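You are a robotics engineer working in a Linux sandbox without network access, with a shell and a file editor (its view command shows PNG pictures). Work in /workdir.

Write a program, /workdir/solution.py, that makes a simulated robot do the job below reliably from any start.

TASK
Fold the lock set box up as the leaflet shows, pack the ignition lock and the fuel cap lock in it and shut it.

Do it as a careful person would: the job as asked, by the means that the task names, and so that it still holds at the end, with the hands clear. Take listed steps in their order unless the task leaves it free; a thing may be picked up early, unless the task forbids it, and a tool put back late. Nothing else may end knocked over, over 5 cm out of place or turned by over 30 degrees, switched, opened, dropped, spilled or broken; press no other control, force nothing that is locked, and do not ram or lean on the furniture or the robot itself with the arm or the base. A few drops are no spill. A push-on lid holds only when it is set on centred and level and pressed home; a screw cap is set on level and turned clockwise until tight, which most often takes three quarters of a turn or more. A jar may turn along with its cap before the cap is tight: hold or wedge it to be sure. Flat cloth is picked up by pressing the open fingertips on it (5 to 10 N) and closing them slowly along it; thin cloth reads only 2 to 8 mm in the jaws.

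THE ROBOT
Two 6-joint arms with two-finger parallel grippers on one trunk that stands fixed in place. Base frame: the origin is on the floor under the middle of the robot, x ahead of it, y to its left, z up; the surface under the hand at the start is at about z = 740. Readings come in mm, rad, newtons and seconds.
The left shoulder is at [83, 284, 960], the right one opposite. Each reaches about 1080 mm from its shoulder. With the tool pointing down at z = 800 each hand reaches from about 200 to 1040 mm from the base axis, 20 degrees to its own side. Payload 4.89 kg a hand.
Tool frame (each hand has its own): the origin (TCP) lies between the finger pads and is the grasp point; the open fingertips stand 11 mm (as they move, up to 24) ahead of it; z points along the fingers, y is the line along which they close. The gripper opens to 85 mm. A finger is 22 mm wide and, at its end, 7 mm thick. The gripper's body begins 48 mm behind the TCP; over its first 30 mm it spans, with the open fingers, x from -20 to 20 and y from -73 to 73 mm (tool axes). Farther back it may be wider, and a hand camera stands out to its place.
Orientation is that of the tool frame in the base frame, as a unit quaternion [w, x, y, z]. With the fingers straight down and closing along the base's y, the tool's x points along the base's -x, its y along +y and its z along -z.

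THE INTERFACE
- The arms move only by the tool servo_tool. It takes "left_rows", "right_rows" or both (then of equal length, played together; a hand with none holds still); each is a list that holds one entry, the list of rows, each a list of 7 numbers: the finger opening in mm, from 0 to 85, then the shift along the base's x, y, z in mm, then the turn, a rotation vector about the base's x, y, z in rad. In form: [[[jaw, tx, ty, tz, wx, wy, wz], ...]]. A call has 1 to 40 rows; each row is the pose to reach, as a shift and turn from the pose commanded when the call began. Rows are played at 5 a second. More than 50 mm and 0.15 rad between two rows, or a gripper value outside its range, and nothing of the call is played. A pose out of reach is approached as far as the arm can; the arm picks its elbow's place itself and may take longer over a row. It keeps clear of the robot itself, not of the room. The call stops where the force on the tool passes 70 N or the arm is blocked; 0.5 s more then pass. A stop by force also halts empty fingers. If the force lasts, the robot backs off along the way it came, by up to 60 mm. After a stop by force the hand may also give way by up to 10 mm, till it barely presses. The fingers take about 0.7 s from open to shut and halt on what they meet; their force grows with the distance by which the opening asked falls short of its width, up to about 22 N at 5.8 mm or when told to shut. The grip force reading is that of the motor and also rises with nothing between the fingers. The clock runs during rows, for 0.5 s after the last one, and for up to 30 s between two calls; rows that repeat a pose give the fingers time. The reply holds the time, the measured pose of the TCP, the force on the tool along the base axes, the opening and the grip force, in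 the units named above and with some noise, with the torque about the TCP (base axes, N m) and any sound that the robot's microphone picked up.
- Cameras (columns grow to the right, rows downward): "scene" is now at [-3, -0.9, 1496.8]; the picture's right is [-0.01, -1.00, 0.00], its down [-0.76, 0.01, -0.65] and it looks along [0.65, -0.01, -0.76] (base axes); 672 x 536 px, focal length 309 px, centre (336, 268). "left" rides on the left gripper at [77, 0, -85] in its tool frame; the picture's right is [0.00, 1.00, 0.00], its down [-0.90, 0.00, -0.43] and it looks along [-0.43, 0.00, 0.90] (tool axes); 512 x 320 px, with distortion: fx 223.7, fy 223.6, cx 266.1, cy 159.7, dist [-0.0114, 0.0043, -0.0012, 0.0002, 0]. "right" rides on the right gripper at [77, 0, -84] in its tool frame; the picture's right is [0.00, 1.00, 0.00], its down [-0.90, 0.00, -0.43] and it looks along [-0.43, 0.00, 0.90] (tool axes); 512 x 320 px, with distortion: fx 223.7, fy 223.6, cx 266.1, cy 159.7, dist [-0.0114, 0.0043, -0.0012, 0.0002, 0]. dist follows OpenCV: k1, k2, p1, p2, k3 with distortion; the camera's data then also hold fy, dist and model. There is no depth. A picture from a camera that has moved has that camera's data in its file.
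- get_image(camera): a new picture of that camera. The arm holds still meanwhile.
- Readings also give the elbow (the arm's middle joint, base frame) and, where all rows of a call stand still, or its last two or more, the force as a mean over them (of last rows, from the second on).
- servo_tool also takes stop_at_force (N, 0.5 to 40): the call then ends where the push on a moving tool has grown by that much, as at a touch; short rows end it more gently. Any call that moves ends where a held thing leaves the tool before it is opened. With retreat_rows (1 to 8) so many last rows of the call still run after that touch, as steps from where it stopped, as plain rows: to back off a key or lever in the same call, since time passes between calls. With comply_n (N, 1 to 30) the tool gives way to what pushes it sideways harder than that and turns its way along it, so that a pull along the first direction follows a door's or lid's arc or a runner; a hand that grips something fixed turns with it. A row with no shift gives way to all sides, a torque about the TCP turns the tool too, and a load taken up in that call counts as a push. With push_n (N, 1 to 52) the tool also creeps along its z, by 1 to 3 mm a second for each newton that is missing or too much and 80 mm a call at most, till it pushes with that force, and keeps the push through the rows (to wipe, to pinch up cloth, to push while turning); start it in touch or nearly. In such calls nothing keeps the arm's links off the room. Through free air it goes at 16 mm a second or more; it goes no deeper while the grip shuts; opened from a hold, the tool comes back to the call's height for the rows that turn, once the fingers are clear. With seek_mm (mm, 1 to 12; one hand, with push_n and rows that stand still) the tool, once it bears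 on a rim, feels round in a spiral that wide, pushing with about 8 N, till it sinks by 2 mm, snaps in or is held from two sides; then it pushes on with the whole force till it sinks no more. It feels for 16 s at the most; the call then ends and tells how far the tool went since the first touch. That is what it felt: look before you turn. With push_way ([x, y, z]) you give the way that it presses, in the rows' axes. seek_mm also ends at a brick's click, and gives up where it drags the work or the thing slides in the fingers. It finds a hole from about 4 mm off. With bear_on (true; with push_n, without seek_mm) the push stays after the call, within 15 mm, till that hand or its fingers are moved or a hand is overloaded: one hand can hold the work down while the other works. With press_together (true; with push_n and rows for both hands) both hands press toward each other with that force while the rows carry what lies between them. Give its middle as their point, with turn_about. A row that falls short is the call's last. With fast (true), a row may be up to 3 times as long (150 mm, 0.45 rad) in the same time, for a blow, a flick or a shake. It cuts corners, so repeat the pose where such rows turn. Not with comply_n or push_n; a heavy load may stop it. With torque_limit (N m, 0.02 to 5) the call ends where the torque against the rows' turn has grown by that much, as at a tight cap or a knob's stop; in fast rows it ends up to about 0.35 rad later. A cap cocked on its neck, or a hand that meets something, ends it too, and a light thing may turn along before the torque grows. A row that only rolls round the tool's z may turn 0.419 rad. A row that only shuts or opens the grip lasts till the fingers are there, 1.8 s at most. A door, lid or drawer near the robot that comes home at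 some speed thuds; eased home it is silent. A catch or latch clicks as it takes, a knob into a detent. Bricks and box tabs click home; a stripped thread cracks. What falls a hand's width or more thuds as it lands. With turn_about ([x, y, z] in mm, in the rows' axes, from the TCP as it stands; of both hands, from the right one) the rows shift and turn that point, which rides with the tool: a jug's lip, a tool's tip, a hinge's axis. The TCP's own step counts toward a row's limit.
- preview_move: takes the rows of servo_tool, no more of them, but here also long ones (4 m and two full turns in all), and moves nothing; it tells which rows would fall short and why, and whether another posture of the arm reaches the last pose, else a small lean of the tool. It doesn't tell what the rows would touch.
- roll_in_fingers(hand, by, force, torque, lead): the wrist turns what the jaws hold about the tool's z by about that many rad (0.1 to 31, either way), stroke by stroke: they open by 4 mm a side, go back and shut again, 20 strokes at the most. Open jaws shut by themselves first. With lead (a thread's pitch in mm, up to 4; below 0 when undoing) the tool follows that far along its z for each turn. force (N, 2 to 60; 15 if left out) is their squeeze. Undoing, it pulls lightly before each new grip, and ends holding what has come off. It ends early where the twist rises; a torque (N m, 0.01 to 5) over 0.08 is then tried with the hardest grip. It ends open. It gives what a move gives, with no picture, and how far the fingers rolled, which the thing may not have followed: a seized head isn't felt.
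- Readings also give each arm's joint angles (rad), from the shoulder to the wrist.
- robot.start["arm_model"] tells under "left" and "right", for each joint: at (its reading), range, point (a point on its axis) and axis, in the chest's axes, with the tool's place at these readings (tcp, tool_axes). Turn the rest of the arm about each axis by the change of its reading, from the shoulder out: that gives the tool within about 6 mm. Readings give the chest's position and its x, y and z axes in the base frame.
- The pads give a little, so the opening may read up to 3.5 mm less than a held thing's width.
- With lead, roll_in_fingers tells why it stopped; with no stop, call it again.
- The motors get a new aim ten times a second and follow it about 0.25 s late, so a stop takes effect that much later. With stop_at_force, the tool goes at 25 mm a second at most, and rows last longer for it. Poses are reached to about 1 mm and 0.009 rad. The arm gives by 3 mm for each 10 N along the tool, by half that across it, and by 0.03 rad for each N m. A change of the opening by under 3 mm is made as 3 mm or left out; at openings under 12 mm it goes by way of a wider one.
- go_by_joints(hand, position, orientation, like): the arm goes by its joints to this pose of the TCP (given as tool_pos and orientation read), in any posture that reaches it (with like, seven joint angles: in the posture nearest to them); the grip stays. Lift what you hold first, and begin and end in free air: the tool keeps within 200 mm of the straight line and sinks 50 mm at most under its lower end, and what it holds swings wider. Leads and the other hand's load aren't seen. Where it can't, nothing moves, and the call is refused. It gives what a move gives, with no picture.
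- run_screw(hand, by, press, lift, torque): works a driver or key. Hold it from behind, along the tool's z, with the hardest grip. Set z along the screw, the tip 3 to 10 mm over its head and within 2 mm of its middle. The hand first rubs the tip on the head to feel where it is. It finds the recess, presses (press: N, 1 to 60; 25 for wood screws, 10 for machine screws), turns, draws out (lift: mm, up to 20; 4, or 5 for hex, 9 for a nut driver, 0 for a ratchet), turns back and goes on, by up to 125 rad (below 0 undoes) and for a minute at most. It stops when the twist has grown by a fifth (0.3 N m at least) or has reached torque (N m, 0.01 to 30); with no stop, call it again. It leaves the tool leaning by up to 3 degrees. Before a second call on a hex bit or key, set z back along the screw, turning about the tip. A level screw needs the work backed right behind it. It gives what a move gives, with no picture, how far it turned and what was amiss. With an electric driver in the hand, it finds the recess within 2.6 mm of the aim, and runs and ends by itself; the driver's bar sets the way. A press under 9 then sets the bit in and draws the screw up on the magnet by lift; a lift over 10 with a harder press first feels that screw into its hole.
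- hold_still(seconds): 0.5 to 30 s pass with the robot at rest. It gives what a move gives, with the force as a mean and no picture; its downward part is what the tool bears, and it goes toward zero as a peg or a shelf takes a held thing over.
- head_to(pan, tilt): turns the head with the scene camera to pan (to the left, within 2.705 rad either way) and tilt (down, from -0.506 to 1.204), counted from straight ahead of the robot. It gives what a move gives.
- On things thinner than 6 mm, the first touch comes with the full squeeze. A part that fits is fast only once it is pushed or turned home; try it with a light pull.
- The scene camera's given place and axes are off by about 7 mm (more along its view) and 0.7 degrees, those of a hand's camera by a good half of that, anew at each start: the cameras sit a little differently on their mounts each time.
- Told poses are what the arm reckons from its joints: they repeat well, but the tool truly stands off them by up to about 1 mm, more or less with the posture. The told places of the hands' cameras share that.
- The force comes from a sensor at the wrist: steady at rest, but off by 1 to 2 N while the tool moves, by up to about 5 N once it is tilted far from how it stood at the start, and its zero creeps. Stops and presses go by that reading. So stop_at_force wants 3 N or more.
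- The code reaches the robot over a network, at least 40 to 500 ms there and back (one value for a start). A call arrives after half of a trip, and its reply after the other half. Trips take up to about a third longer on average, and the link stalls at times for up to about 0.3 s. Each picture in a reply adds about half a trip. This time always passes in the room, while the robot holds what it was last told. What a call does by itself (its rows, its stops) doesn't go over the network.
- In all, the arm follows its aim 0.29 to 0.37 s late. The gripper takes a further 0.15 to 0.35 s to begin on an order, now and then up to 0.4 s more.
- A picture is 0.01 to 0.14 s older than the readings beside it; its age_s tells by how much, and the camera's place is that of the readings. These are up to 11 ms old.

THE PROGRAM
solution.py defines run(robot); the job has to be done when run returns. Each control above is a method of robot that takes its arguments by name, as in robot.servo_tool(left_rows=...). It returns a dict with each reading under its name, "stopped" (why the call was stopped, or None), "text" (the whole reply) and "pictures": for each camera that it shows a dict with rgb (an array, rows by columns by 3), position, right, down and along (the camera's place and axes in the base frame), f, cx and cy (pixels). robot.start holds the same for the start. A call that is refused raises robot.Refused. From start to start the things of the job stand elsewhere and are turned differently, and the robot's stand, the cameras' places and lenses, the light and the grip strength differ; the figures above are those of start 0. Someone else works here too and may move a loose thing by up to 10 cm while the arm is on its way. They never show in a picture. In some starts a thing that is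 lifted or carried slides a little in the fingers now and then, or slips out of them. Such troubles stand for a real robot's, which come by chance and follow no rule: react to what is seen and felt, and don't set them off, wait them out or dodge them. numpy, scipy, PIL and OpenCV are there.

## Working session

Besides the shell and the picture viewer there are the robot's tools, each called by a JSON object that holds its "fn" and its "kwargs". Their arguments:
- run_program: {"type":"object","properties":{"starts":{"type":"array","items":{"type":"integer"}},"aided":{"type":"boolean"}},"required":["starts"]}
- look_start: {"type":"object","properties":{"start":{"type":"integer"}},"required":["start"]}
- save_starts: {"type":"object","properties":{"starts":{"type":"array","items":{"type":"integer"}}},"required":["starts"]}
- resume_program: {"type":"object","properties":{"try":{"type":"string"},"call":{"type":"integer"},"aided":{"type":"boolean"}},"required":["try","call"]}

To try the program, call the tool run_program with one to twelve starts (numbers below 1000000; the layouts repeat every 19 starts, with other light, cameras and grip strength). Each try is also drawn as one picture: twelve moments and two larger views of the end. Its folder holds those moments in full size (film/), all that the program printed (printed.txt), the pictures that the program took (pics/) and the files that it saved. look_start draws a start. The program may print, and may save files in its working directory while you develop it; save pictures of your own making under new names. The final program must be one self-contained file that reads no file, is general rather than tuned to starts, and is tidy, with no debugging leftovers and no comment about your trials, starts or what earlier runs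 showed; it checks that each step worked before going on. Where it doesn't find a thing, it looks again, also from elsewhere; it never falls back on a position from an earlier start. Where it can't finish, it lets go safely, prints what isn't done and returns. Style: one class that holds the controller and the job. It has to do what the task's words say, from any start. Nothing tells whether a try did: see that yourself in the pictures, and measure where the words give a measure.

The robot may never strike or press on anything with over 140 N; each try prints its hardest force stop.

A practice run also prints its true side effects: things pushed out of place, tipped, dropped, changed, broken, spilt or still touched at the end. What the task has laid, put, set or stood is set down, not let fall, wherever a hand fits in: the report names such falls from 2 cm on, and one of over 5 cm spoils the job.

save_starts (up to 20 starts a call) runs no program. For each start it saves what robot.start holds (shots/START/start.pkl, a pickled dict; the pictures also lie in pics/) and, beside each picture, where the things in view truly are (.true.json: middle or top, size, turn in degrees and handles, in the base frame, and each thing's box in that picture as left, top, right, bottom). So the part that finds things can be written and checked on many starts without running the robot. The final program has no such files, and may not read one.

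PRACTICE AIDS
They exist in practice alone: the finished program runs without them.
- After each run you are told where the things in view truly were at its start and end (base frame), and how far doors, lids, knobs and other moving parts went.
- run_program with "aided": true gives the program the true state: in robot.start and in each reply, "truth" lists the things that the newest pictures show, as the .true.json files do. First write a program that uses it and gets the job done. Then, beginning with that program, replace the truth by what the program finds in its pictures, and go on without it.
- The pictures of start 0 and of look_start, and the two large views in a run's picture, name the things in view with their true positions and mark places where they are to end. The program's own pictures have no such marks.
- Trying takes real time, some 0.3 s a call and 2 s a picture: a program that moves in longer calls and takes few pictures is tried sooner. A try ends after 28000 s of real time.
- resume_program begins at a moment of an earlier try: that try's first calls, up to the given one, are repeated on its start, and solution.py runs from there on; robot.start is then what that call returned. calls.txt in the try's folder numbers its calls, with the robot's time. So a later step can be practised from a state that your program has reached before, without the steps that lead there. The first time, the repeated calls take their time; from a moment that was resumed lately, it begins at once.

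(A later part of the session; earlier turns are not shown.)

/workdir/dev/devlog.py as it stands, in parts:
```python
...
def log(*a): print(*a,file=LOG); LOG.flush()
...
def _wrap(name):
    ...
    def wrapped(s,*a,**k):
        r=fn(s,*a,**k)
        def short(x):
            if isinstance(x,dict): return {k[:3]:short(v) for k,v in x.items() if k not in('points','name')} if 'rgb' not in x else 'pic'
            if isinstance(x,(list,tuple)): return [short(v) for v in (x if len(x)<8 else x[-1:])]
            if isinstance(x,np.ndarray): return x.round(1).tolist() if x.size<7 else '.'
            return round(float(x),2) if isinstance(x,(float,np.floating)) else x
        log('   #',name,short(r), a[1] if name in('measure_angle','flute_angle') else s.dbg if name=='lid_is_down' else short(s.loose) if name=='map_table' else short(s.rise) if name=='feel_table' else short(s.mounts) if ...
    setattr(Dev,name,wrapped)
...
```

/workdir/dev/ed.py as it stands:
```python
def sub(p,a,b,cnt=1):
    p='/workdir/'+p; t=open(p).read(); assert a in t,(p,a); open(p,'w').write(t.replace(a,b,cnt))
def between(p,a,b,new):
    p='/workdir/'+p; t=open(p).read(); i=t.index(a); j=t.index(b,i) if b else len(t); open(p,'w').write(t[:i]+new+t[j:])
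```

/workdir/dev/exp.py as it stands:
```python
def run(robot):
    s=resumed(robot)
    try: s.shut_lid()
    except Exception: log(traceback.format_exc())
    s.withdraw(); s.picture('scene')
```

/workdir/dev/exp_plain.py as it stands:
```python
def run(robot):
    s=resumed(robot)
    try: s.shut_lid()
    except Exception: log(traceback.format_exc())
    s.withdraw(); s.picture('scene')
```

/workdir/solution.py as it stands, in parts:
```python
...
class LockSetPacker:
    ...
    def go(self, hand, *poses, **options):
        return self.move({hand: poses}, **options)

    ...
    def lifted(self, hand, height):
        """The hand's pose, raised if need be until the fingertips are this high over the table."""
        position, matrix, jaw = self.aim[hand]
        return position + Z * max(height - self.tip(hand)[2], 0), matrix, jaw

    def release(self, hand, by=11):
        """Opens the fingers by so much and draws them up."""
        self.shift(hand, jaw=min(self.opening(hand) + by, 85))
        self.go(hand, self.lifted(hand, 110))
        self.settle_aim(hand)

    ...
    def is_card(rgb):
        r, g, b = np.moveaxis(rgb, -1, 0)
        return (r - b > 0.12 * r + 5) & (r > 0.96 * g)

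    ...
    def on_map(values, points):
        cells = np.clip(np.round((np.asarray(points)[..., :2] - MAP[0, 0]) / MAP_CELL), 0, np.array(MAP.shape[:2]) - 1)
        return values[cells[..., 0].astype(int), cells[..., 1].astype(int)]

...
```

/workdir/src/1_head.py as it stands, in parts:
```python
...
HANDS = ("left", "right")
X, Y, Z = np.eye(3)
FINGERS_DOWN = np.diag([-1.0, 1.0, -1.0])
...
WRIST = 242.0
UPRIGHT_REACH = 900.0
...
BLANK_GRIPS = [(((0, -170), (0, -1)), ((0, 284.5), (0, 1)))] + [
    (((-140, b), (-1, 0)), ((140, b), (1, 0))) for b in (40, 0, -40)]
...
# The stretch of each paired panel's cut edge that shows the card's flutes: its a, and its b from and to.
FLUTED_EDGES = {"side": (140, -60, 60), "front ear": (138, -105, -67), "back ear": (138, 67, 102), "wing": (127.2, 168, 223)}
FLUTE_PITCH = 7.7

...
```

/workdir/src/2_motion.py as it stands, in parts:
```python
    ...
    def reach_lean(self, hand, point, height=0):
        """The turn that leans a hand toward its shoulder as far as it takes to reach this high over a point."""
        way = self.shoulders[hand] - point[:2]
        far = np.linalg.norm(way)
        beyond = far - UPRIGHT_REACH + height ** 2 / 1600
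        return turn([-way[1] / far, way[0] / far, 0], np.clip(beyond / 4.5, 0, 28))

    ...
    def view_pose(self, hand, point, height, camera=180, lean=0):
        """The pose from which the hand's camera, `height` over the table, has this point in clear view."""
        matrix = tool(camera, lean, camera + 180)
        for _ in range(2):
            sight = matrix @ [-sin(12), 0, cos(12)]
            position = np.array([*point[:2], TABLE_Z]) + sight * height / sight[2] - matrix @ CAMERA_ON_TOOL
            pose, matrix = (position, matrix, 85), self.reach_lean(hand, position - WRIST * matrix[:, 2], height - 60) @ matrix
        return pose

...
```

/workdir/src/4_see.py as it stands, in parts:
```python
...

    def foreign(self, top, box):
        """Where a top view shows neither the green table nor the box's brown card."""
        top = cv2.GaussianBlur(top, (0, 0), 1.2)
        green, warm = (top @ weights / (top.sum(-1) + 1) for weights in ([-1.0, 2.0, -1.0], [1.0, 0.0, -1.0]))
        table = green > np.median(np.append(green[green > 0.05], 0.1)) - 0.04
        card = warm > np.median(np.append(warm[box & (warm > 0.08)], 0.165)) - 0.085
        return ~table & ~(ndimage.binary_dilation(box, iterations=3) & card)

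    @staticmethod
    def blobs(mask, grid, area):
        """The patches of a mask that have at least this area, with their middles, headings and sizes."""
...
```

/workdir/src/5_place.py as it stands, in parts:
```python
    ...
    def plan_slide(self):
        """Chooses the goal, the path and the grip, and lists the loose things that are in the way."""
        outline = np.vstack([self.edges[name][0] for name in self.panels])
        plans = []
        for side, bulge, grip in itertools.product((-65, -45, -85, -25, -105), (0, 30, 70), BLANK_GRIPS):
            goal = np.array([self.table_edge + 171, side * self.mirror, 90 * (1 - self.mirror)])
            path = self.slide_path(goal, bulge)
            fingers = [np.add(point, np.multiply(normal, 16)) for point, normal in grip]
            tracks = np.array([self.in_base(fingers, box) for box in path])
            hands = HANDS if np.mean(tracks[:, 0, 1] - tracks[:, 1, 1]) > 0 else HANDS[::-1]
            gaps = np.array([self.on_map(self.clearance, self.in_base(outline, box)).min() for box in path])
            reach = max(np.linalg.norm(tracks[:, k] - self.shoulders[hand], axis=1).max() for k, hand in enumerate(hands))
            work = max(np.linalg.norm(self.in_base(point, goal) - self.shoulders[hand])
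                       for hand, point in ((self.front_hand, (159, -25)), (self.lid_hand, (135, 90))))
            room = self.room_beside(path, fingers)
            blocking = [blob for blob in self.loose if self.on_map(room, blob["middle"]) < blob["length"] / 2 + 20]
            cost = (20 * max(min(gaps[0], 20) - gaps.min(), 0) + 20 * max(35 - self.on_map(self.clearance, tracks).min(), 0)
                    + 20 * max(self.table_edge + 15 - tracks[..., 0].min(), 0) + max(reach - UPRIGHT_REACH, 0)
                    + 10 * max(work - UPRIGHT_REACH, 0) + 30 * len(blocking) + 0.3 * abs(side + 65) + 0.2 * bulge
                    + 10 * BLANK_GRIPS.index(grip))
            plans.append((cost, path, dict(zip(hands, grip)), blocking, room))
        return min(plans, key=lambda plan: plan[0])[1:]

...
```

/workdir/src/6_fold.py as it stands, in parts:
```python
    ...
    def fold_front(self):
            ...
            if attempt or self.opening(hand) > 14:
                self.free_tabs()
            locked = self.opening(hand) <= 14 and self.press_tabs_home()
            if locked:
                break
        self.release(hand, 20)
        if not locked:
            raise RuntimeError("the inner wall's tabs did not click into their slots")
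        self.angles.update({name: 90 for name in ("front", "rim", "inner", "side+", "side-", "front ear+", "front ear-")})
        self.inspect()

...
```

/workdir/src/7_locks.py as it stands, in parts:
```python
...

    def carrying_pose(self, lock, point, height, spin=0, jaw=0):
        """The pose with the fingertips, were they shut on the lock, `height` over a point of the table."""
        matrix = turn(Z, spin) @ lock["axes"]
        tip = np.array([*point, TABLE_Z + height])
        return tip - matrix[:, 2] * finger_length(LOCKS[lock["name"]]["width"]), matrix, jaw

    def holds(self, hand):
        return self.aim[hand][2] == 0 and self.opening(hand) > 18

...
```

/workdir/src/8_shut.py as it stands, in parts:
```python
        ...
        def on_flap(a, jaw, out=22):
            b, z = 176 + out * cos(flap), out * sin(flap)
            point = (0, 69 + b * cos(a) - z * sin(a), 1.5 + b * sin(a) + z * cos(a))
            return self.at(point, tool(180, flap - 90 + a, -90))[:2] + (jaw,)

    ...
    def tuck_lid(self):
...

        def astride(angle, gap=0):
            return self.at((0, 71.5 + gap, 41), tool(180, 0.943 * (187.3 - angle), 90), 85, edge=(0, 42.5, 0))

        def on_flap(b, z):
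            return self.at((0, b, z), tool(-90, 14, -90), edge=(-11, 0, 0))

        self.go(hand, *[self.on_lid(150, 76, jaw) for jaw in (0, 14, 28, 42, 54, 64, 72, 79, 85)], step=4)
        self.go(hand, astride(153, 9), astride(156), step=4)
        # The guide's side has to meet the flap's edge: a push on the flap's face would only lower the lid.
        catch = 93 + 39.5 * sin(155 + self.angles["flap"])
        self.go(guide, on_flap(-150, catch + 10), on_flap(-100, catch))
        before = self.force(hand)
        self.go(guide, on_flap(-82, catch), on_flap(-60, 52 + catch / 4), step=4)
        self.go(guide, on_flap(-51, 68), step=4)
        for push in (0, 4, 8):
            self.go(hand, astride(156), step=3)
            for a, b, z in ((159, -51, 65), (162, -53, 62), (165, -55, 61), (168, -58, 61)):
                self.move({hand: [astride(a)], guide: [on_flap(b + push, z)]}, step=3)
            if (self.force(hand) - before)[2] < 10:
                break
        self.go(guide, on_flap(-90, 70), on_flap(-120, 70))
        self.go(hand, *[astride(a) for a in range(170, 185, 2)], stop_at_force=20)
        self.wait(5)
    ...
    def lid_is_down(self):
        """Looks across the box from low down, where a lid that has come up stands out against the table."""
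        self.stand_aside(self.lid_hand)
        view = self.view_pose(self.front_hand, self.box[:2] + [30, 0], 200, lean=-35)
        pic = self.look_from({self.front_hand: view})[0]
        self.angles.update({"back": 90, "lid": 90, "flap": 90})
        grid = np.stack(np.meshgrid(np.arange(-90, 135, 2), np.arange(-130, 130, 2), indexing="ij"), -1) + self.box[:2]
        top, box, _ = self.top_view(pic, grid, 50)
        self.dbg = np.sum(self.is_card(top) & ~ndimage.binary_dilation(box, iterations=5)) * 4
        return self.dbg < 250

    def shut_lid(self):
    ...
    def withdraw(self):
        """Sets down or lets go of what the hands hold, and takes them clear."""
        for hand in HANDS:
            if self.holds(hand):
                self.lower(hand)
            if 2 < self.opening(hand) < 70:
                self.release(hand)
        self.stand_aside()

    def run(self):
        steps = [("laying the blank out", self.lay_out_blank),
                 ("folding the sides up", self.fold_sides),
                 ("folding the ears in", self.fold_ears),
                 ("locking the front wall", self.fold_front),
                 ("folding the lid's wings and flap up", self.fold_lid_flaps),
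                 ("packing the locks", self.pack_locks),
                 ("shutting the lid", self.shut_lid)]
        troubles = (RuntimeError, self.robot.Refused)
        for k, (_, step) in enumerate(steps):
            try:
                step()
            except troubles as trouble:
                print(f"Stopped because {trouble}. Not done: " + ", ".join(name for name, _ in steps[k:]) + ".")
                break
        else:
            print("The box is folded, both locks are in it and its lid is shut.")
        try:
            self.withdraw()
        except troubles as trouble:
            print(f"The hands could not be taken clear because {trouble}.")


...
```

```bash
cd /workdir; ./lg "Lf|Rf|Lb|Rb|Ls|Rs|F|T|I|Lw|Rw" | cut -c1-150 | sed -n '49,66p'; cp dev/exp_plain.py dev/exp.py;  ./rx 035_start5 241
```

```text
45 tuck_lid:1204<tuck2 L[0.2 34.2 61.6]f[0 1 -1]w85 F[-30.3 -259.7 90.5]f[0 0 2]w0 box(-0.6,-1.7,-0.1) B=85 Fl=26 Lid=72
46 tuck_lid:1207<tuck2 L[0.1 34.1 61.7]f[-1 0 -1]w85 F[-0.4 -109.7 89.3]f[0 -1 1]w0 box(-0.6,-1.7,-0.1) B=85 Fl=26 Lid=72
47 tuck_lid:1209<tuck2 L[0.7 36.7 66.5]f[-4 9 8]w86 F[0.3 -73.8 69.7]f[3 -9 0]w0 box(-0.3,0.3,-0.2) B=84 Fl=79 Lid=68
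48 tuck_lid:1210<tuck2 L[0.6 36. 66.3]f[-3 6 7]w86 F[-0.3 -62.6 63.4]f[0 -4 0]w0 box(-0.3,-0.1,-0.2) B=85 Fl=101 Lid=68
49 tuck_lid:1212<tuck2 L[0.7 35.8 66.2]f[-3 6 7]w86 F[-0.3 -62.5 63.7]f[0 -4 0]w0 box(-0.3,-0.1,-0.2) B=85 Fl=102 Lid=68
50 tuck_lid:1214<tuck2 L[0. 34.5 61.6]f[0 4 2]w86 F[-0.2 -61.9 62.4]f[0 -3 0]w0 box(-0.3,-0.1,-0.2) B=85 Fl=104 Lid=73
51 tuck_lid:1214<tuck2 L[0.1 33.2 59.4]f[-2 4 3]w86 F[-0.3 -63.9 59.5]f[1 -2 1]w0 box(-0.3,-0.1,-0.2) B=86 Fl=102 Lid=75
52 tuck_lid:1214<tuck2 L[0.2 32.2 57.5]f[-1 4 2]w86 F[-0.2 -65.4 57.9]f[0 -3 1]w0 box(-0.3,-0.1,-0.2) B=86 Fl=99 Lid=78
53 tuck_lid:1214<tuck2 L[0.6 31.5 55.2]f[-1 2 2]w86 F[-0.3 -69. 59.1]f[1 1 0]w0 box(-0.3,-0.4,-0.2) B=86 Fl=93 Lid=81
54 tuck_lid:1217<tuck2 L[0.5 31.1 54.6]f[0 3 1]w86 F[-0.3 -130.5 67.8]f[0 1 0]w0 box(-0.1,-0.5,-0.5) B=86 Fl=93 Lid=81
55 tuck_lid:1218<tuck2 L[0.1 28.5 44.3]f[0 1 2]w86 F[-0.2 -130.9 67.7]f[0 1 1]w0 box(-0.3,-0.9,-0.3) B=88 Fl=85 Lid=94
56 tuck_lid:1219<tuck2 L[0.1 28.5 44.2]f[0 1 2]w86 F[-0.2 -130.9 67.7]f[0 0 0]w0 box(-0.3,-0.9,-0.3) B=88 Fl=85 Lid=95
57 tuck_lid:1221<tuck2 L[-0.1 34.2 62.5]f[0 1 -1]w85 F[-0.2 -130.8 67.6]f[0 0 0]w0 box(-0.3,-0.9,-0.3) B=88 Fl=85 Lid=95
58 tuck_lid:1222<tuck2 F[-0.3 -130.8 67.7]f[0 0 1]w0 box(-0.3,-0.7,-0.2) B=88 Fl=85 Lid=95
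home True
59 stand_aside:258<lid_is_down F[-0.2 -130.9 67.6]f[0 0 0]w0 box(-0.3,-0.9,-0.3) B=88 Fl=85 Lid=95
60 look_from:271<lid_is_down box(-0.3,-0.8,-0.2) B=88 Fl=85 Lid=95
61 look_from:272<lid_is_down PIC right box(-0.3,-0.8,-0.2) B=88 Fl=85 Lid=95 ign[682 -66 760] fue[756 -65 759]
1371 solution.py
```

{"fn": "resume_program", "kwargs": {"try": "035_start5", "call": 241, "aided": true}}

```text
start 5: the program ran to its end; ended at 603 s after 36 calls; force stops 0; side effects: none; picture: runs/048_start5/film.png
truly, at the start (base frame, mm): lock set box middle [702.0, 6.0, 741.0], turned 27.0 degrees; ignition lock middle [724.0, -413.0, 757.0], turned 21.0 degrees; lock set box inside top [701.0, 8.0, 743.0], turned 27.0 degrees; fuel cap lock middle [917.0, 188.0, 756.0], turned -107.0 degrees; lock set box lid flap middle [582.0, 242.0, 741.0], turned to 0.0 degrees (shut 90.0, open 0.0); lock set box lid middle [620.0, 168.0, 741.0], turned to -0.0 degrees (shut 90.0, open 0.0); lock set box left lid wing middle [525.0, 123.0, 741.0], turned to 0.0 degrees (shut 90.0, open 0.0); lock set box right lid wing middle [712.0, 218.0, 741.0], turned to 0.0 degrees (shut 90.0, open 0.0); lock set box back wall middle [660.0, 90.0, 741.0], turned to -0.0 degrees (shut 90.0, open 0.0); lock set box left back ear middle [557.0, 37.0, 741.0], turned to 0.0 degrees (shut 90.0, open 0.0); lock set box right back ear middle [763.0, 141.0, 741.0], turned to 0.0 degrees (shut 90.0, open 0.0); lock set box left front ear middle [642.0, -131.0, 741.0], turned to -0.0 degrees (shut 90.0, open 0.0); lock set box left side middle [599.0, -46.0, 741.0], turned to 0.0 degrees (shut 90.0, open 0.0); lock set box inner wall middle [769.0, -125.0, 741.0], turned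 to -0.0 degrees (shut 90.0, open 0.0); lock set box wall top middle [757.0, -101.0, 741.0], turned to -0.0 degrees (shut 90.0, open 0.0); lock set box right side middle [805.0, 59.0, 741.0], turned to 0.0 degrees (shut 90.0, open 0.0)
truly, at the end (base frame, mm): lock set box middle [712.0, -69.0, 741.0], turned 0.0 degrees; ignition lock middle [681.0, -66.0, 760.0], turned 49.0 degrees; lock set box inside top [712.0, -67.0, 743.0], turned 0.0 degrees; fuel cap lock middle [756.0, -65.0, 759.0], turned -108.0 degrees
truly, parts that move: lock set box lid flap turns from 90 (shut) to 0 (open) degrees: 0 at the start, 0 to 103.1 on the way, 85 at the end; lock set box lid turns from 90 (shut) to 0 (open) degrees: -0 at the start, -0.1 to 94.7 on the way, 94.7 at the end; lock set box left lid wing turns from 90 (shut) to 0 (open) degrees: 0 at the start, 0 to 96.4 on the way, 96 at the end; lock set box right lid wing turns from 90 (shut) to 0 (open) degrees: 0 at the start, 0 to 95.9 on the way, 95.2 at the end; lock set box back wall turns from 90 (shut) to 0 (open) degrees: -0 at the start, -0 to 90.5 on the way, 87.6 at the end; lock set box left back ear turns from 90 (shut) to 0 (open) degrees: 0 at the start, 0 to 90 on the way, 89.4 at the end; lock set box right back ear turns from 90 (shut) to 0 (open) degrees: 0 at the start, 0 to 90.8 on the way, 89.8 at the end; lock set box left front ear turns from 90 (shut) to 0 (open) degrees: -0 at the start, -0 to 89.6 on the way, 89.6 at the end
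```

```bash
cd /workdir; ./lg "Lf|Rf|Lb|Rb|Ls|Rs|F|T|I|Lw|Rw" | cut -c1-150 | sed -n '19,38p'
```

```text
18 tuck_lid:1204<shut_lid L[0.3 34.2 61.4]f[-1 2 0]w86 F[-29.7 -260.8 90.5]f[0 -1 2]w0 box(-1.0,-2.3,-0.3) B=90 Fl=49 Lid=65
19 tuck_lid:1207<shut_lid L[0.2 33.9 61.5]f[-1 0 0]w85 F[0.4 -111.2 73.2]f[0 -1 0]w0 box(-1.2,-2.3,-0.3) B=90 Fl=49 Lid=65
20 tuck_lid:1209<shut_lid L[0.5 35.2 66.2]f[-4 6 8]w86 F[0.5 -73.4 66.8]f[1 -7 1]w0 box(-1.2,-2.3,-0.3) B=84 Fl=80 Lid=67
21 tuck_lid:1210<shut_lid L[0.7 35.1 65.9]f[-3 5 8]w86 F[-0.2 -64.1 63.6]f[0 -4 0]w0 box(-1.2,-2.3,-0.3) B=84 Fl=99 Lid=68
22 tuck_lid:1212<shut_lid L[0.8 35. 65.4]f[-3 5 7]w86 F[-0.2 -63.9 63.8]f[0 -4 0]w0 box(-0.9,-2.3,0.1) B=84 Fl=100 Lid=68
23 tuck_lid:1214<shut_lid L[0.6 33.5 65. ]f[-4 5 11]w86 F[-0.1 -63.5 60.2]f[1 -5 0]w0 box(-0.9,-2.3,0.1) B=85 Fl=103 Lid=68
24 tuck_lid:1214<shut_lid L[0.5 32.5 59.2]f[0 3 3]w86 F[0.3 -65. 59.4]f[0 -3 -1]w0 box(-0.9,-2.3,0.1) B=85 Fl=103 Lid=74
25 tuck_lid:1214<shut_lid L[0.5 31.4 57.9]f[0 2 2]w86 F[0.3 -67. 58.5]f[0 -3 0]w0 box(-0.9,-2.3,0.1) B=86 Fl=100 Lid=77
26 tuck_lid:1214<shut_lid L[0.4 31. 55.5]f[1 2 3]w86 F[0.2 -69.5 58.1]f[0 -3 0]w0 box(-0.9,-2.3,0.1) B=86 Fl=94 Lid=80
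27 tuck_lid:1217<shut_lid L[0.3 30.8 54.8]f[1 2 2]w86 F[0.1 -130.6 67.6]f[0 0 0]w0 box(-0.8,-2.1,0.1) B=86 Fl=93 Lid=80
28 tuck_lid:1218<shut_lid L[0.1 28.3 43.7]f[0 1 3]w86 F[-0. -131.1 67.6]f[0 0 0]w0 box(-0.8,-2.3,-0.1) B=88 Fl=86 Lid=94
29 tuck_lid:1219<shut_lid L[0.1 28.4 43.6]f[0 1 2]w86 F[-0. -131.1 67.6]f[0 0 0]w0 box(-0.8,-2.3,-0.1) B=88 Fl=85 Lid=94
30 tuck_lid:1221<shut_lid L[-0.1 33.9 62.6]f[1 1 -2]w85 F[0.1 -131.1 67.5]f[0 0 0]w0 box(-0.8,-2.3,-0.1) B=88 Fl=85 Lid=95
31 tuck_lid:1222<shut_lid F[0.1 -131.1 67.4]f[0 0 0]w0 box(-0.9,-2.3,0.1) B=88 Fl=85 Lid=95
32 stand_aside:258<lid_is_down F[-0. -130.7 67.6]f[-1 1 1]w0 box(-0.8,-2.3,-0.1) B=88 Fl=85 Lid=95
33 look_from:271<lid_is_down box(-0.9,-2.2,-0.0) B=88 Fl=85 Lid=95
34 look_from:272<lid_is_down PIC right box(-0.9,-2.2,-0.0) B=88 Fl=85 Lid=95 ign[681 -66 760] fue[756 -65 759]
   # lid_is_down True 0 
35 stand_aside:258<withdraw box(-1.2,-2.3,-0.3) 
36 PIC scene box(-1.2,-2.3,-0.3) ign[681 -66 760] fue[756 -65 759]
```

```bash
cd /workdir; cat > /tmp/e.py <<'EOF'
exec(open('/workdir/dev/ed.py').read())
p='src/8_shut.py'
sub(p,'(0, 71.5 + gap, 41)','(0, 70 + gap, 41)')
sub(p,'astride(153, 9)','astride(153, 10)')
sub(p,'''        self.go(guide, on_flap(-82, catch), on_flap(-60, 52 + catch / 4), step=4)
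        self.go(guide, on_flap(-51, 68), step=4)
''','''        self.go(guide, on_flap(-82, catch), on_flap(-60, 52 + catch / 4), on_flap(-51, 68), step=4)
''')
sub(p,'''        self.dbg = np.sum(self.is_card(top) & ~ndimage.binary_dilation(box, iterations=5)) * 4
        return self.dbg < 250
''','''        return np.sum(self.is_card(top) & ~ndimage.binary_dilation(box, iterations=5)) < 60
''')
sub(p,'''        troubles = (RuntimeError, self.robot.Refused)
''','')
sub(p,'except troubles as trouble','except Exception as trouble',2)
sub('dev/devlog.py',"s.dbg if name=='lid_is_down' else ","")
p='src/7_locks.py'
sub(p,'''        if self.holds(hand):
            self.release(hand)
        self.go(hand, self.lifted(hand, 110))
''','''        if self.holds(hand):
            self.release(hand)
        else:
            print(f"The {lock['name']} has slipped out of the fingers and has to be picked up again.")
        self.go(hand, self.lifted(hand, 110))
''')
EOF
python3 /tmp/e.py; ./mk final; python3 -m pyflakes solution.py; awk 'length>120{print FILENAME": "FNR": "length}' src/*.py
```

```text
1288 solution.py
src/1_head.py: 70: 125
src/2_motion.py: 153: 127
src/5_place.py: 68: 122
src/5_place.py: 73: 124
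src/6_fold.py: 157: 122
python3.13: No module named pyflakes
```

```bash
cd /workdir; cat > /tmp/e.py <<'EOF'
exec(open('/workdir/dev/ed.py').read())
sub('src/1_head.py','''FLUTED_EDGES = {"side": (140, -60, 60), "front ear": (138, -105, -67), "back ear": (138, 67, 102), "wing": (127.2, 168, 223)}''',
'''FLUTED_EDGES = {"side": (140, -60, 60), "front ear": (138, -105, -67), "back ear": (138, 67, 102),
                "wing": (127.2, 168, 223)}''')
sub('src/2_motion.py','''            pose, matrix = (position, matrix, 85), self.reach_lean(hand, position - WRIST * matrix[:, 2], height - 60) @ matrix
''','''            pose = position, matrix, 85
            matrix = self.reach_lean(hand, position - WRIST * matrix[:, 2], height - 60) @ matrix
''')
p='src/5_place.py'
between(p,'            reach = max(np.linalg.norm(tracks','            work = max(','''            reach = np.linalg.norm(tracks - [self.shoulders[hand] for hand in hands], axis=-1).max()
''')
between(p,'            cost = (20 * max(min(gaps','            plans.append(','''            cramped = (max(min(gaps[0], 20) - gaps.min(), 0) + max(35 - self.on_map(self.clearance, tracks).min(), 0)
                       + max(self.table_edge + 15 - tracks[..., 0].min(), 0))
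            cost = (20 * cramped + max(reach - UPRIGHT_REACH, 0) + 10 * max(work - UPRIGHT_REACH, 0)
                    + 30 * len(blocking) + 0.3 * abs(side + 65) + 0.2 * bulge + 10 * BLANK_GRIPS.index(grip))
''')
sub('src/6_fold.py','''        self.angles.update({name: 90 for name in ("front", "rim", "inner", "side+", "side-", "front ear+", "front ear-")})
''','''        self.angles.update(dict.fromkeys(("front", "rim", "inner", "side+", "side-", "front ear+", "front ear-"), 90))
''')
EOF
python3 /tmp/e.py; ./mk final; awk 'length>120{print FILENAME": "FNR": "length}' src/*.py
python3 - <<'EOF'
import ast,re
src=open('/workdir/solution.py').read(); t=ast.parse(src)
for f in ast.walk(t):
    if isinstance(f,ast.FunctionDef):
        st={n.id for n in ast.walk(f) if isinstance(n,ast.Name) and isinstance(n.ctx,ast.Store)}|{a.arg for a in f.args.args}
        ld={n.id for n in ast.walk(f) if isinstance(n,ast.Name) and isinstance(n.ctx,ast.Load)}
        u=st-ld-{'_'}
        if u: print(f.name,u)
        if len(re.findall(r'\b'+f.name+r'\b',src))<2: print('unused fn',f.name)
for n in t.body:
    if isinstance(n,ast.Assign):
        for x in ast.walk(n.targets[0]):
            if isinstance(x,ast.Name) and len(re.findall(r'\b'+x.id+r'\b',src))<2: print('unused',x.id)
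EOF
./mk
```

```text
1290 solution.py
unused fn __init__
foreign {'self'}
carrying_pose {'self'}
unused X
1357 solution.py
```

```bash
cd /workdir; cat > /tmp/e.py <<'EOF'
exec(open('/workdir/dev/ed.py').read())
sub('src/1_head.py','X, Y, Z = np.eye(3)','Y, Z = np.eye(3)[1:]')
sub('src/4_see.py','    def foreign(self, top, box):','    @staticmethod\n    def foreign(top, box):')
sub('src/7_locks.py','    def carrying_pose(self, lock,','    @staticmethod\n    def carrying_pose(lock,')
EOF
python3 /tmp/e.py; ./mk; cat > sm <<'EOF'
#!/usr/bin/env python3
# sm RUNPREFIX : one-line summaries of dev logs
import sys,re,glob
for d in sorted(glob.glob('/workdir/runs/'+sys.argv[1]+'*')):
    try: L=open(d+'/log.txt').read().split('\n')
    except Exception: continue
    fit=[float(re.search(r', ([\d.]+)\]',l[l.rindex('],'):]).group(1)) for l in L if '# fit_box' in l]
    ang=' '.join(l.split()[2] for l in L if '# measure_angle' in l)
    fm=max([max(abs(int(x)) for x in m.split()) for l in L for m in re.findall(r'f\[([-\d ]+)\]',l)])
    tuck=[l for l in L if ' tuck_lid' in l]
    tf=max([int(m.split()[2]) for l in tuck for m in re.findall(r' L\[[^\]]*\]f\[([^\]]*)\]',l)]+[0])
    fl=max([int(m) for l in tuck for m in re.findall(r'Fl=(\d+)',l)]+[0])
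    n=lambda p: sum(p in l for l in L)
    print(d.split('/')[-1],'fit',min(fit),'ang',ang,'Fmax',fm,'tuck',len(tuck),tf,fl,'free',n('free_tabs'),'slides',n('# plan_slide'),'grasps',n(' grasp:')//5,'lost',n('left the tool'),'drift',n('DRIFT'),'short',n('short'),[l for l in L if l.startswith('time')], open(d+'/printed.txt').read().strip()[-200:].replace('The box is folded, both locks are in it and its lid is shut.','OK'))
EOF
chmod +x sm; ./sm 036 | cut -c1-250
```

```text
1359 solution.py
036_start10 fit 0.33 ang 84 84 79 82 84 81 94 94 51 Fmax 44 tuck 14 4 109 free 0 slides 3 grasps 6 lost 1 drift 0 short 0 ['time 720.6'] OK
036_start11 fit 0.46 ang 83 83 77 77 79 80 94 94 45 Fmax 41 tuck 14 3 106 free 0 slides 2 grasps 3 lost 1 drift 0 short 0 ['time 622.7'] OK
036_start12 fit 0.73 ang 84 83 83 84 80 82 92 95 54 Fmax 47 tuck 14 4 106 free 0 slides 2 grasps 3 lost 0 drift 0 short 0 ['time 674.8'] OK
036_start13 fit 0.4 ang 82 83 79 82 0 82 81 Fmax 56 tuck 0 0 0 free 0 slides 2 grasps 1 lost 0 drift 0 short 0 ['time 472.9'] Stopped because the inner wall's tabs did not click into their slots. Not done: locking the front wall, folding the lid's wi
036_start14 fit 0.55 ang 84 82 78 79 81 83 93 94 45 Fmax 42 tuck 14 16 102 free 0 slides 3 grasps 4 lost 0 drift 0 short 0 ['time 695.1'] OK
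036_start15 fit 0.47 ang 85 83 80 83 80 81 92 95 48 Fmax 41 tuck 14 14 113 free 0 slides 2 grasps 3 lost 0 drift 0 short 0 ['time 683.7'] OK
036_start16 fit 0.8 ang 84 83 75 77 82 83 94 96 45 Fmax 43 tuck 19 32 101 free 0 slides 2 grasps 3 lost 1 drift 0 short 0 ['time 624.2'] OK
036_start17 fit 0.69 ang 84 83 80 81 81 83 93 94 48 Fmax 42 tuck 14 6 110 free 0 slides 1 grasps 2 lost 1 drift 0 short 0 ['time 607.5'] OK
036_start18 fit 0.32 ang 83 83 77 79 81 82 93 95 45 Fmax 43 tuck 14 15 102 free 0 slides 2 grasps 4 lost 1 drift 0 short 0 ['time 686.2'] OK
```

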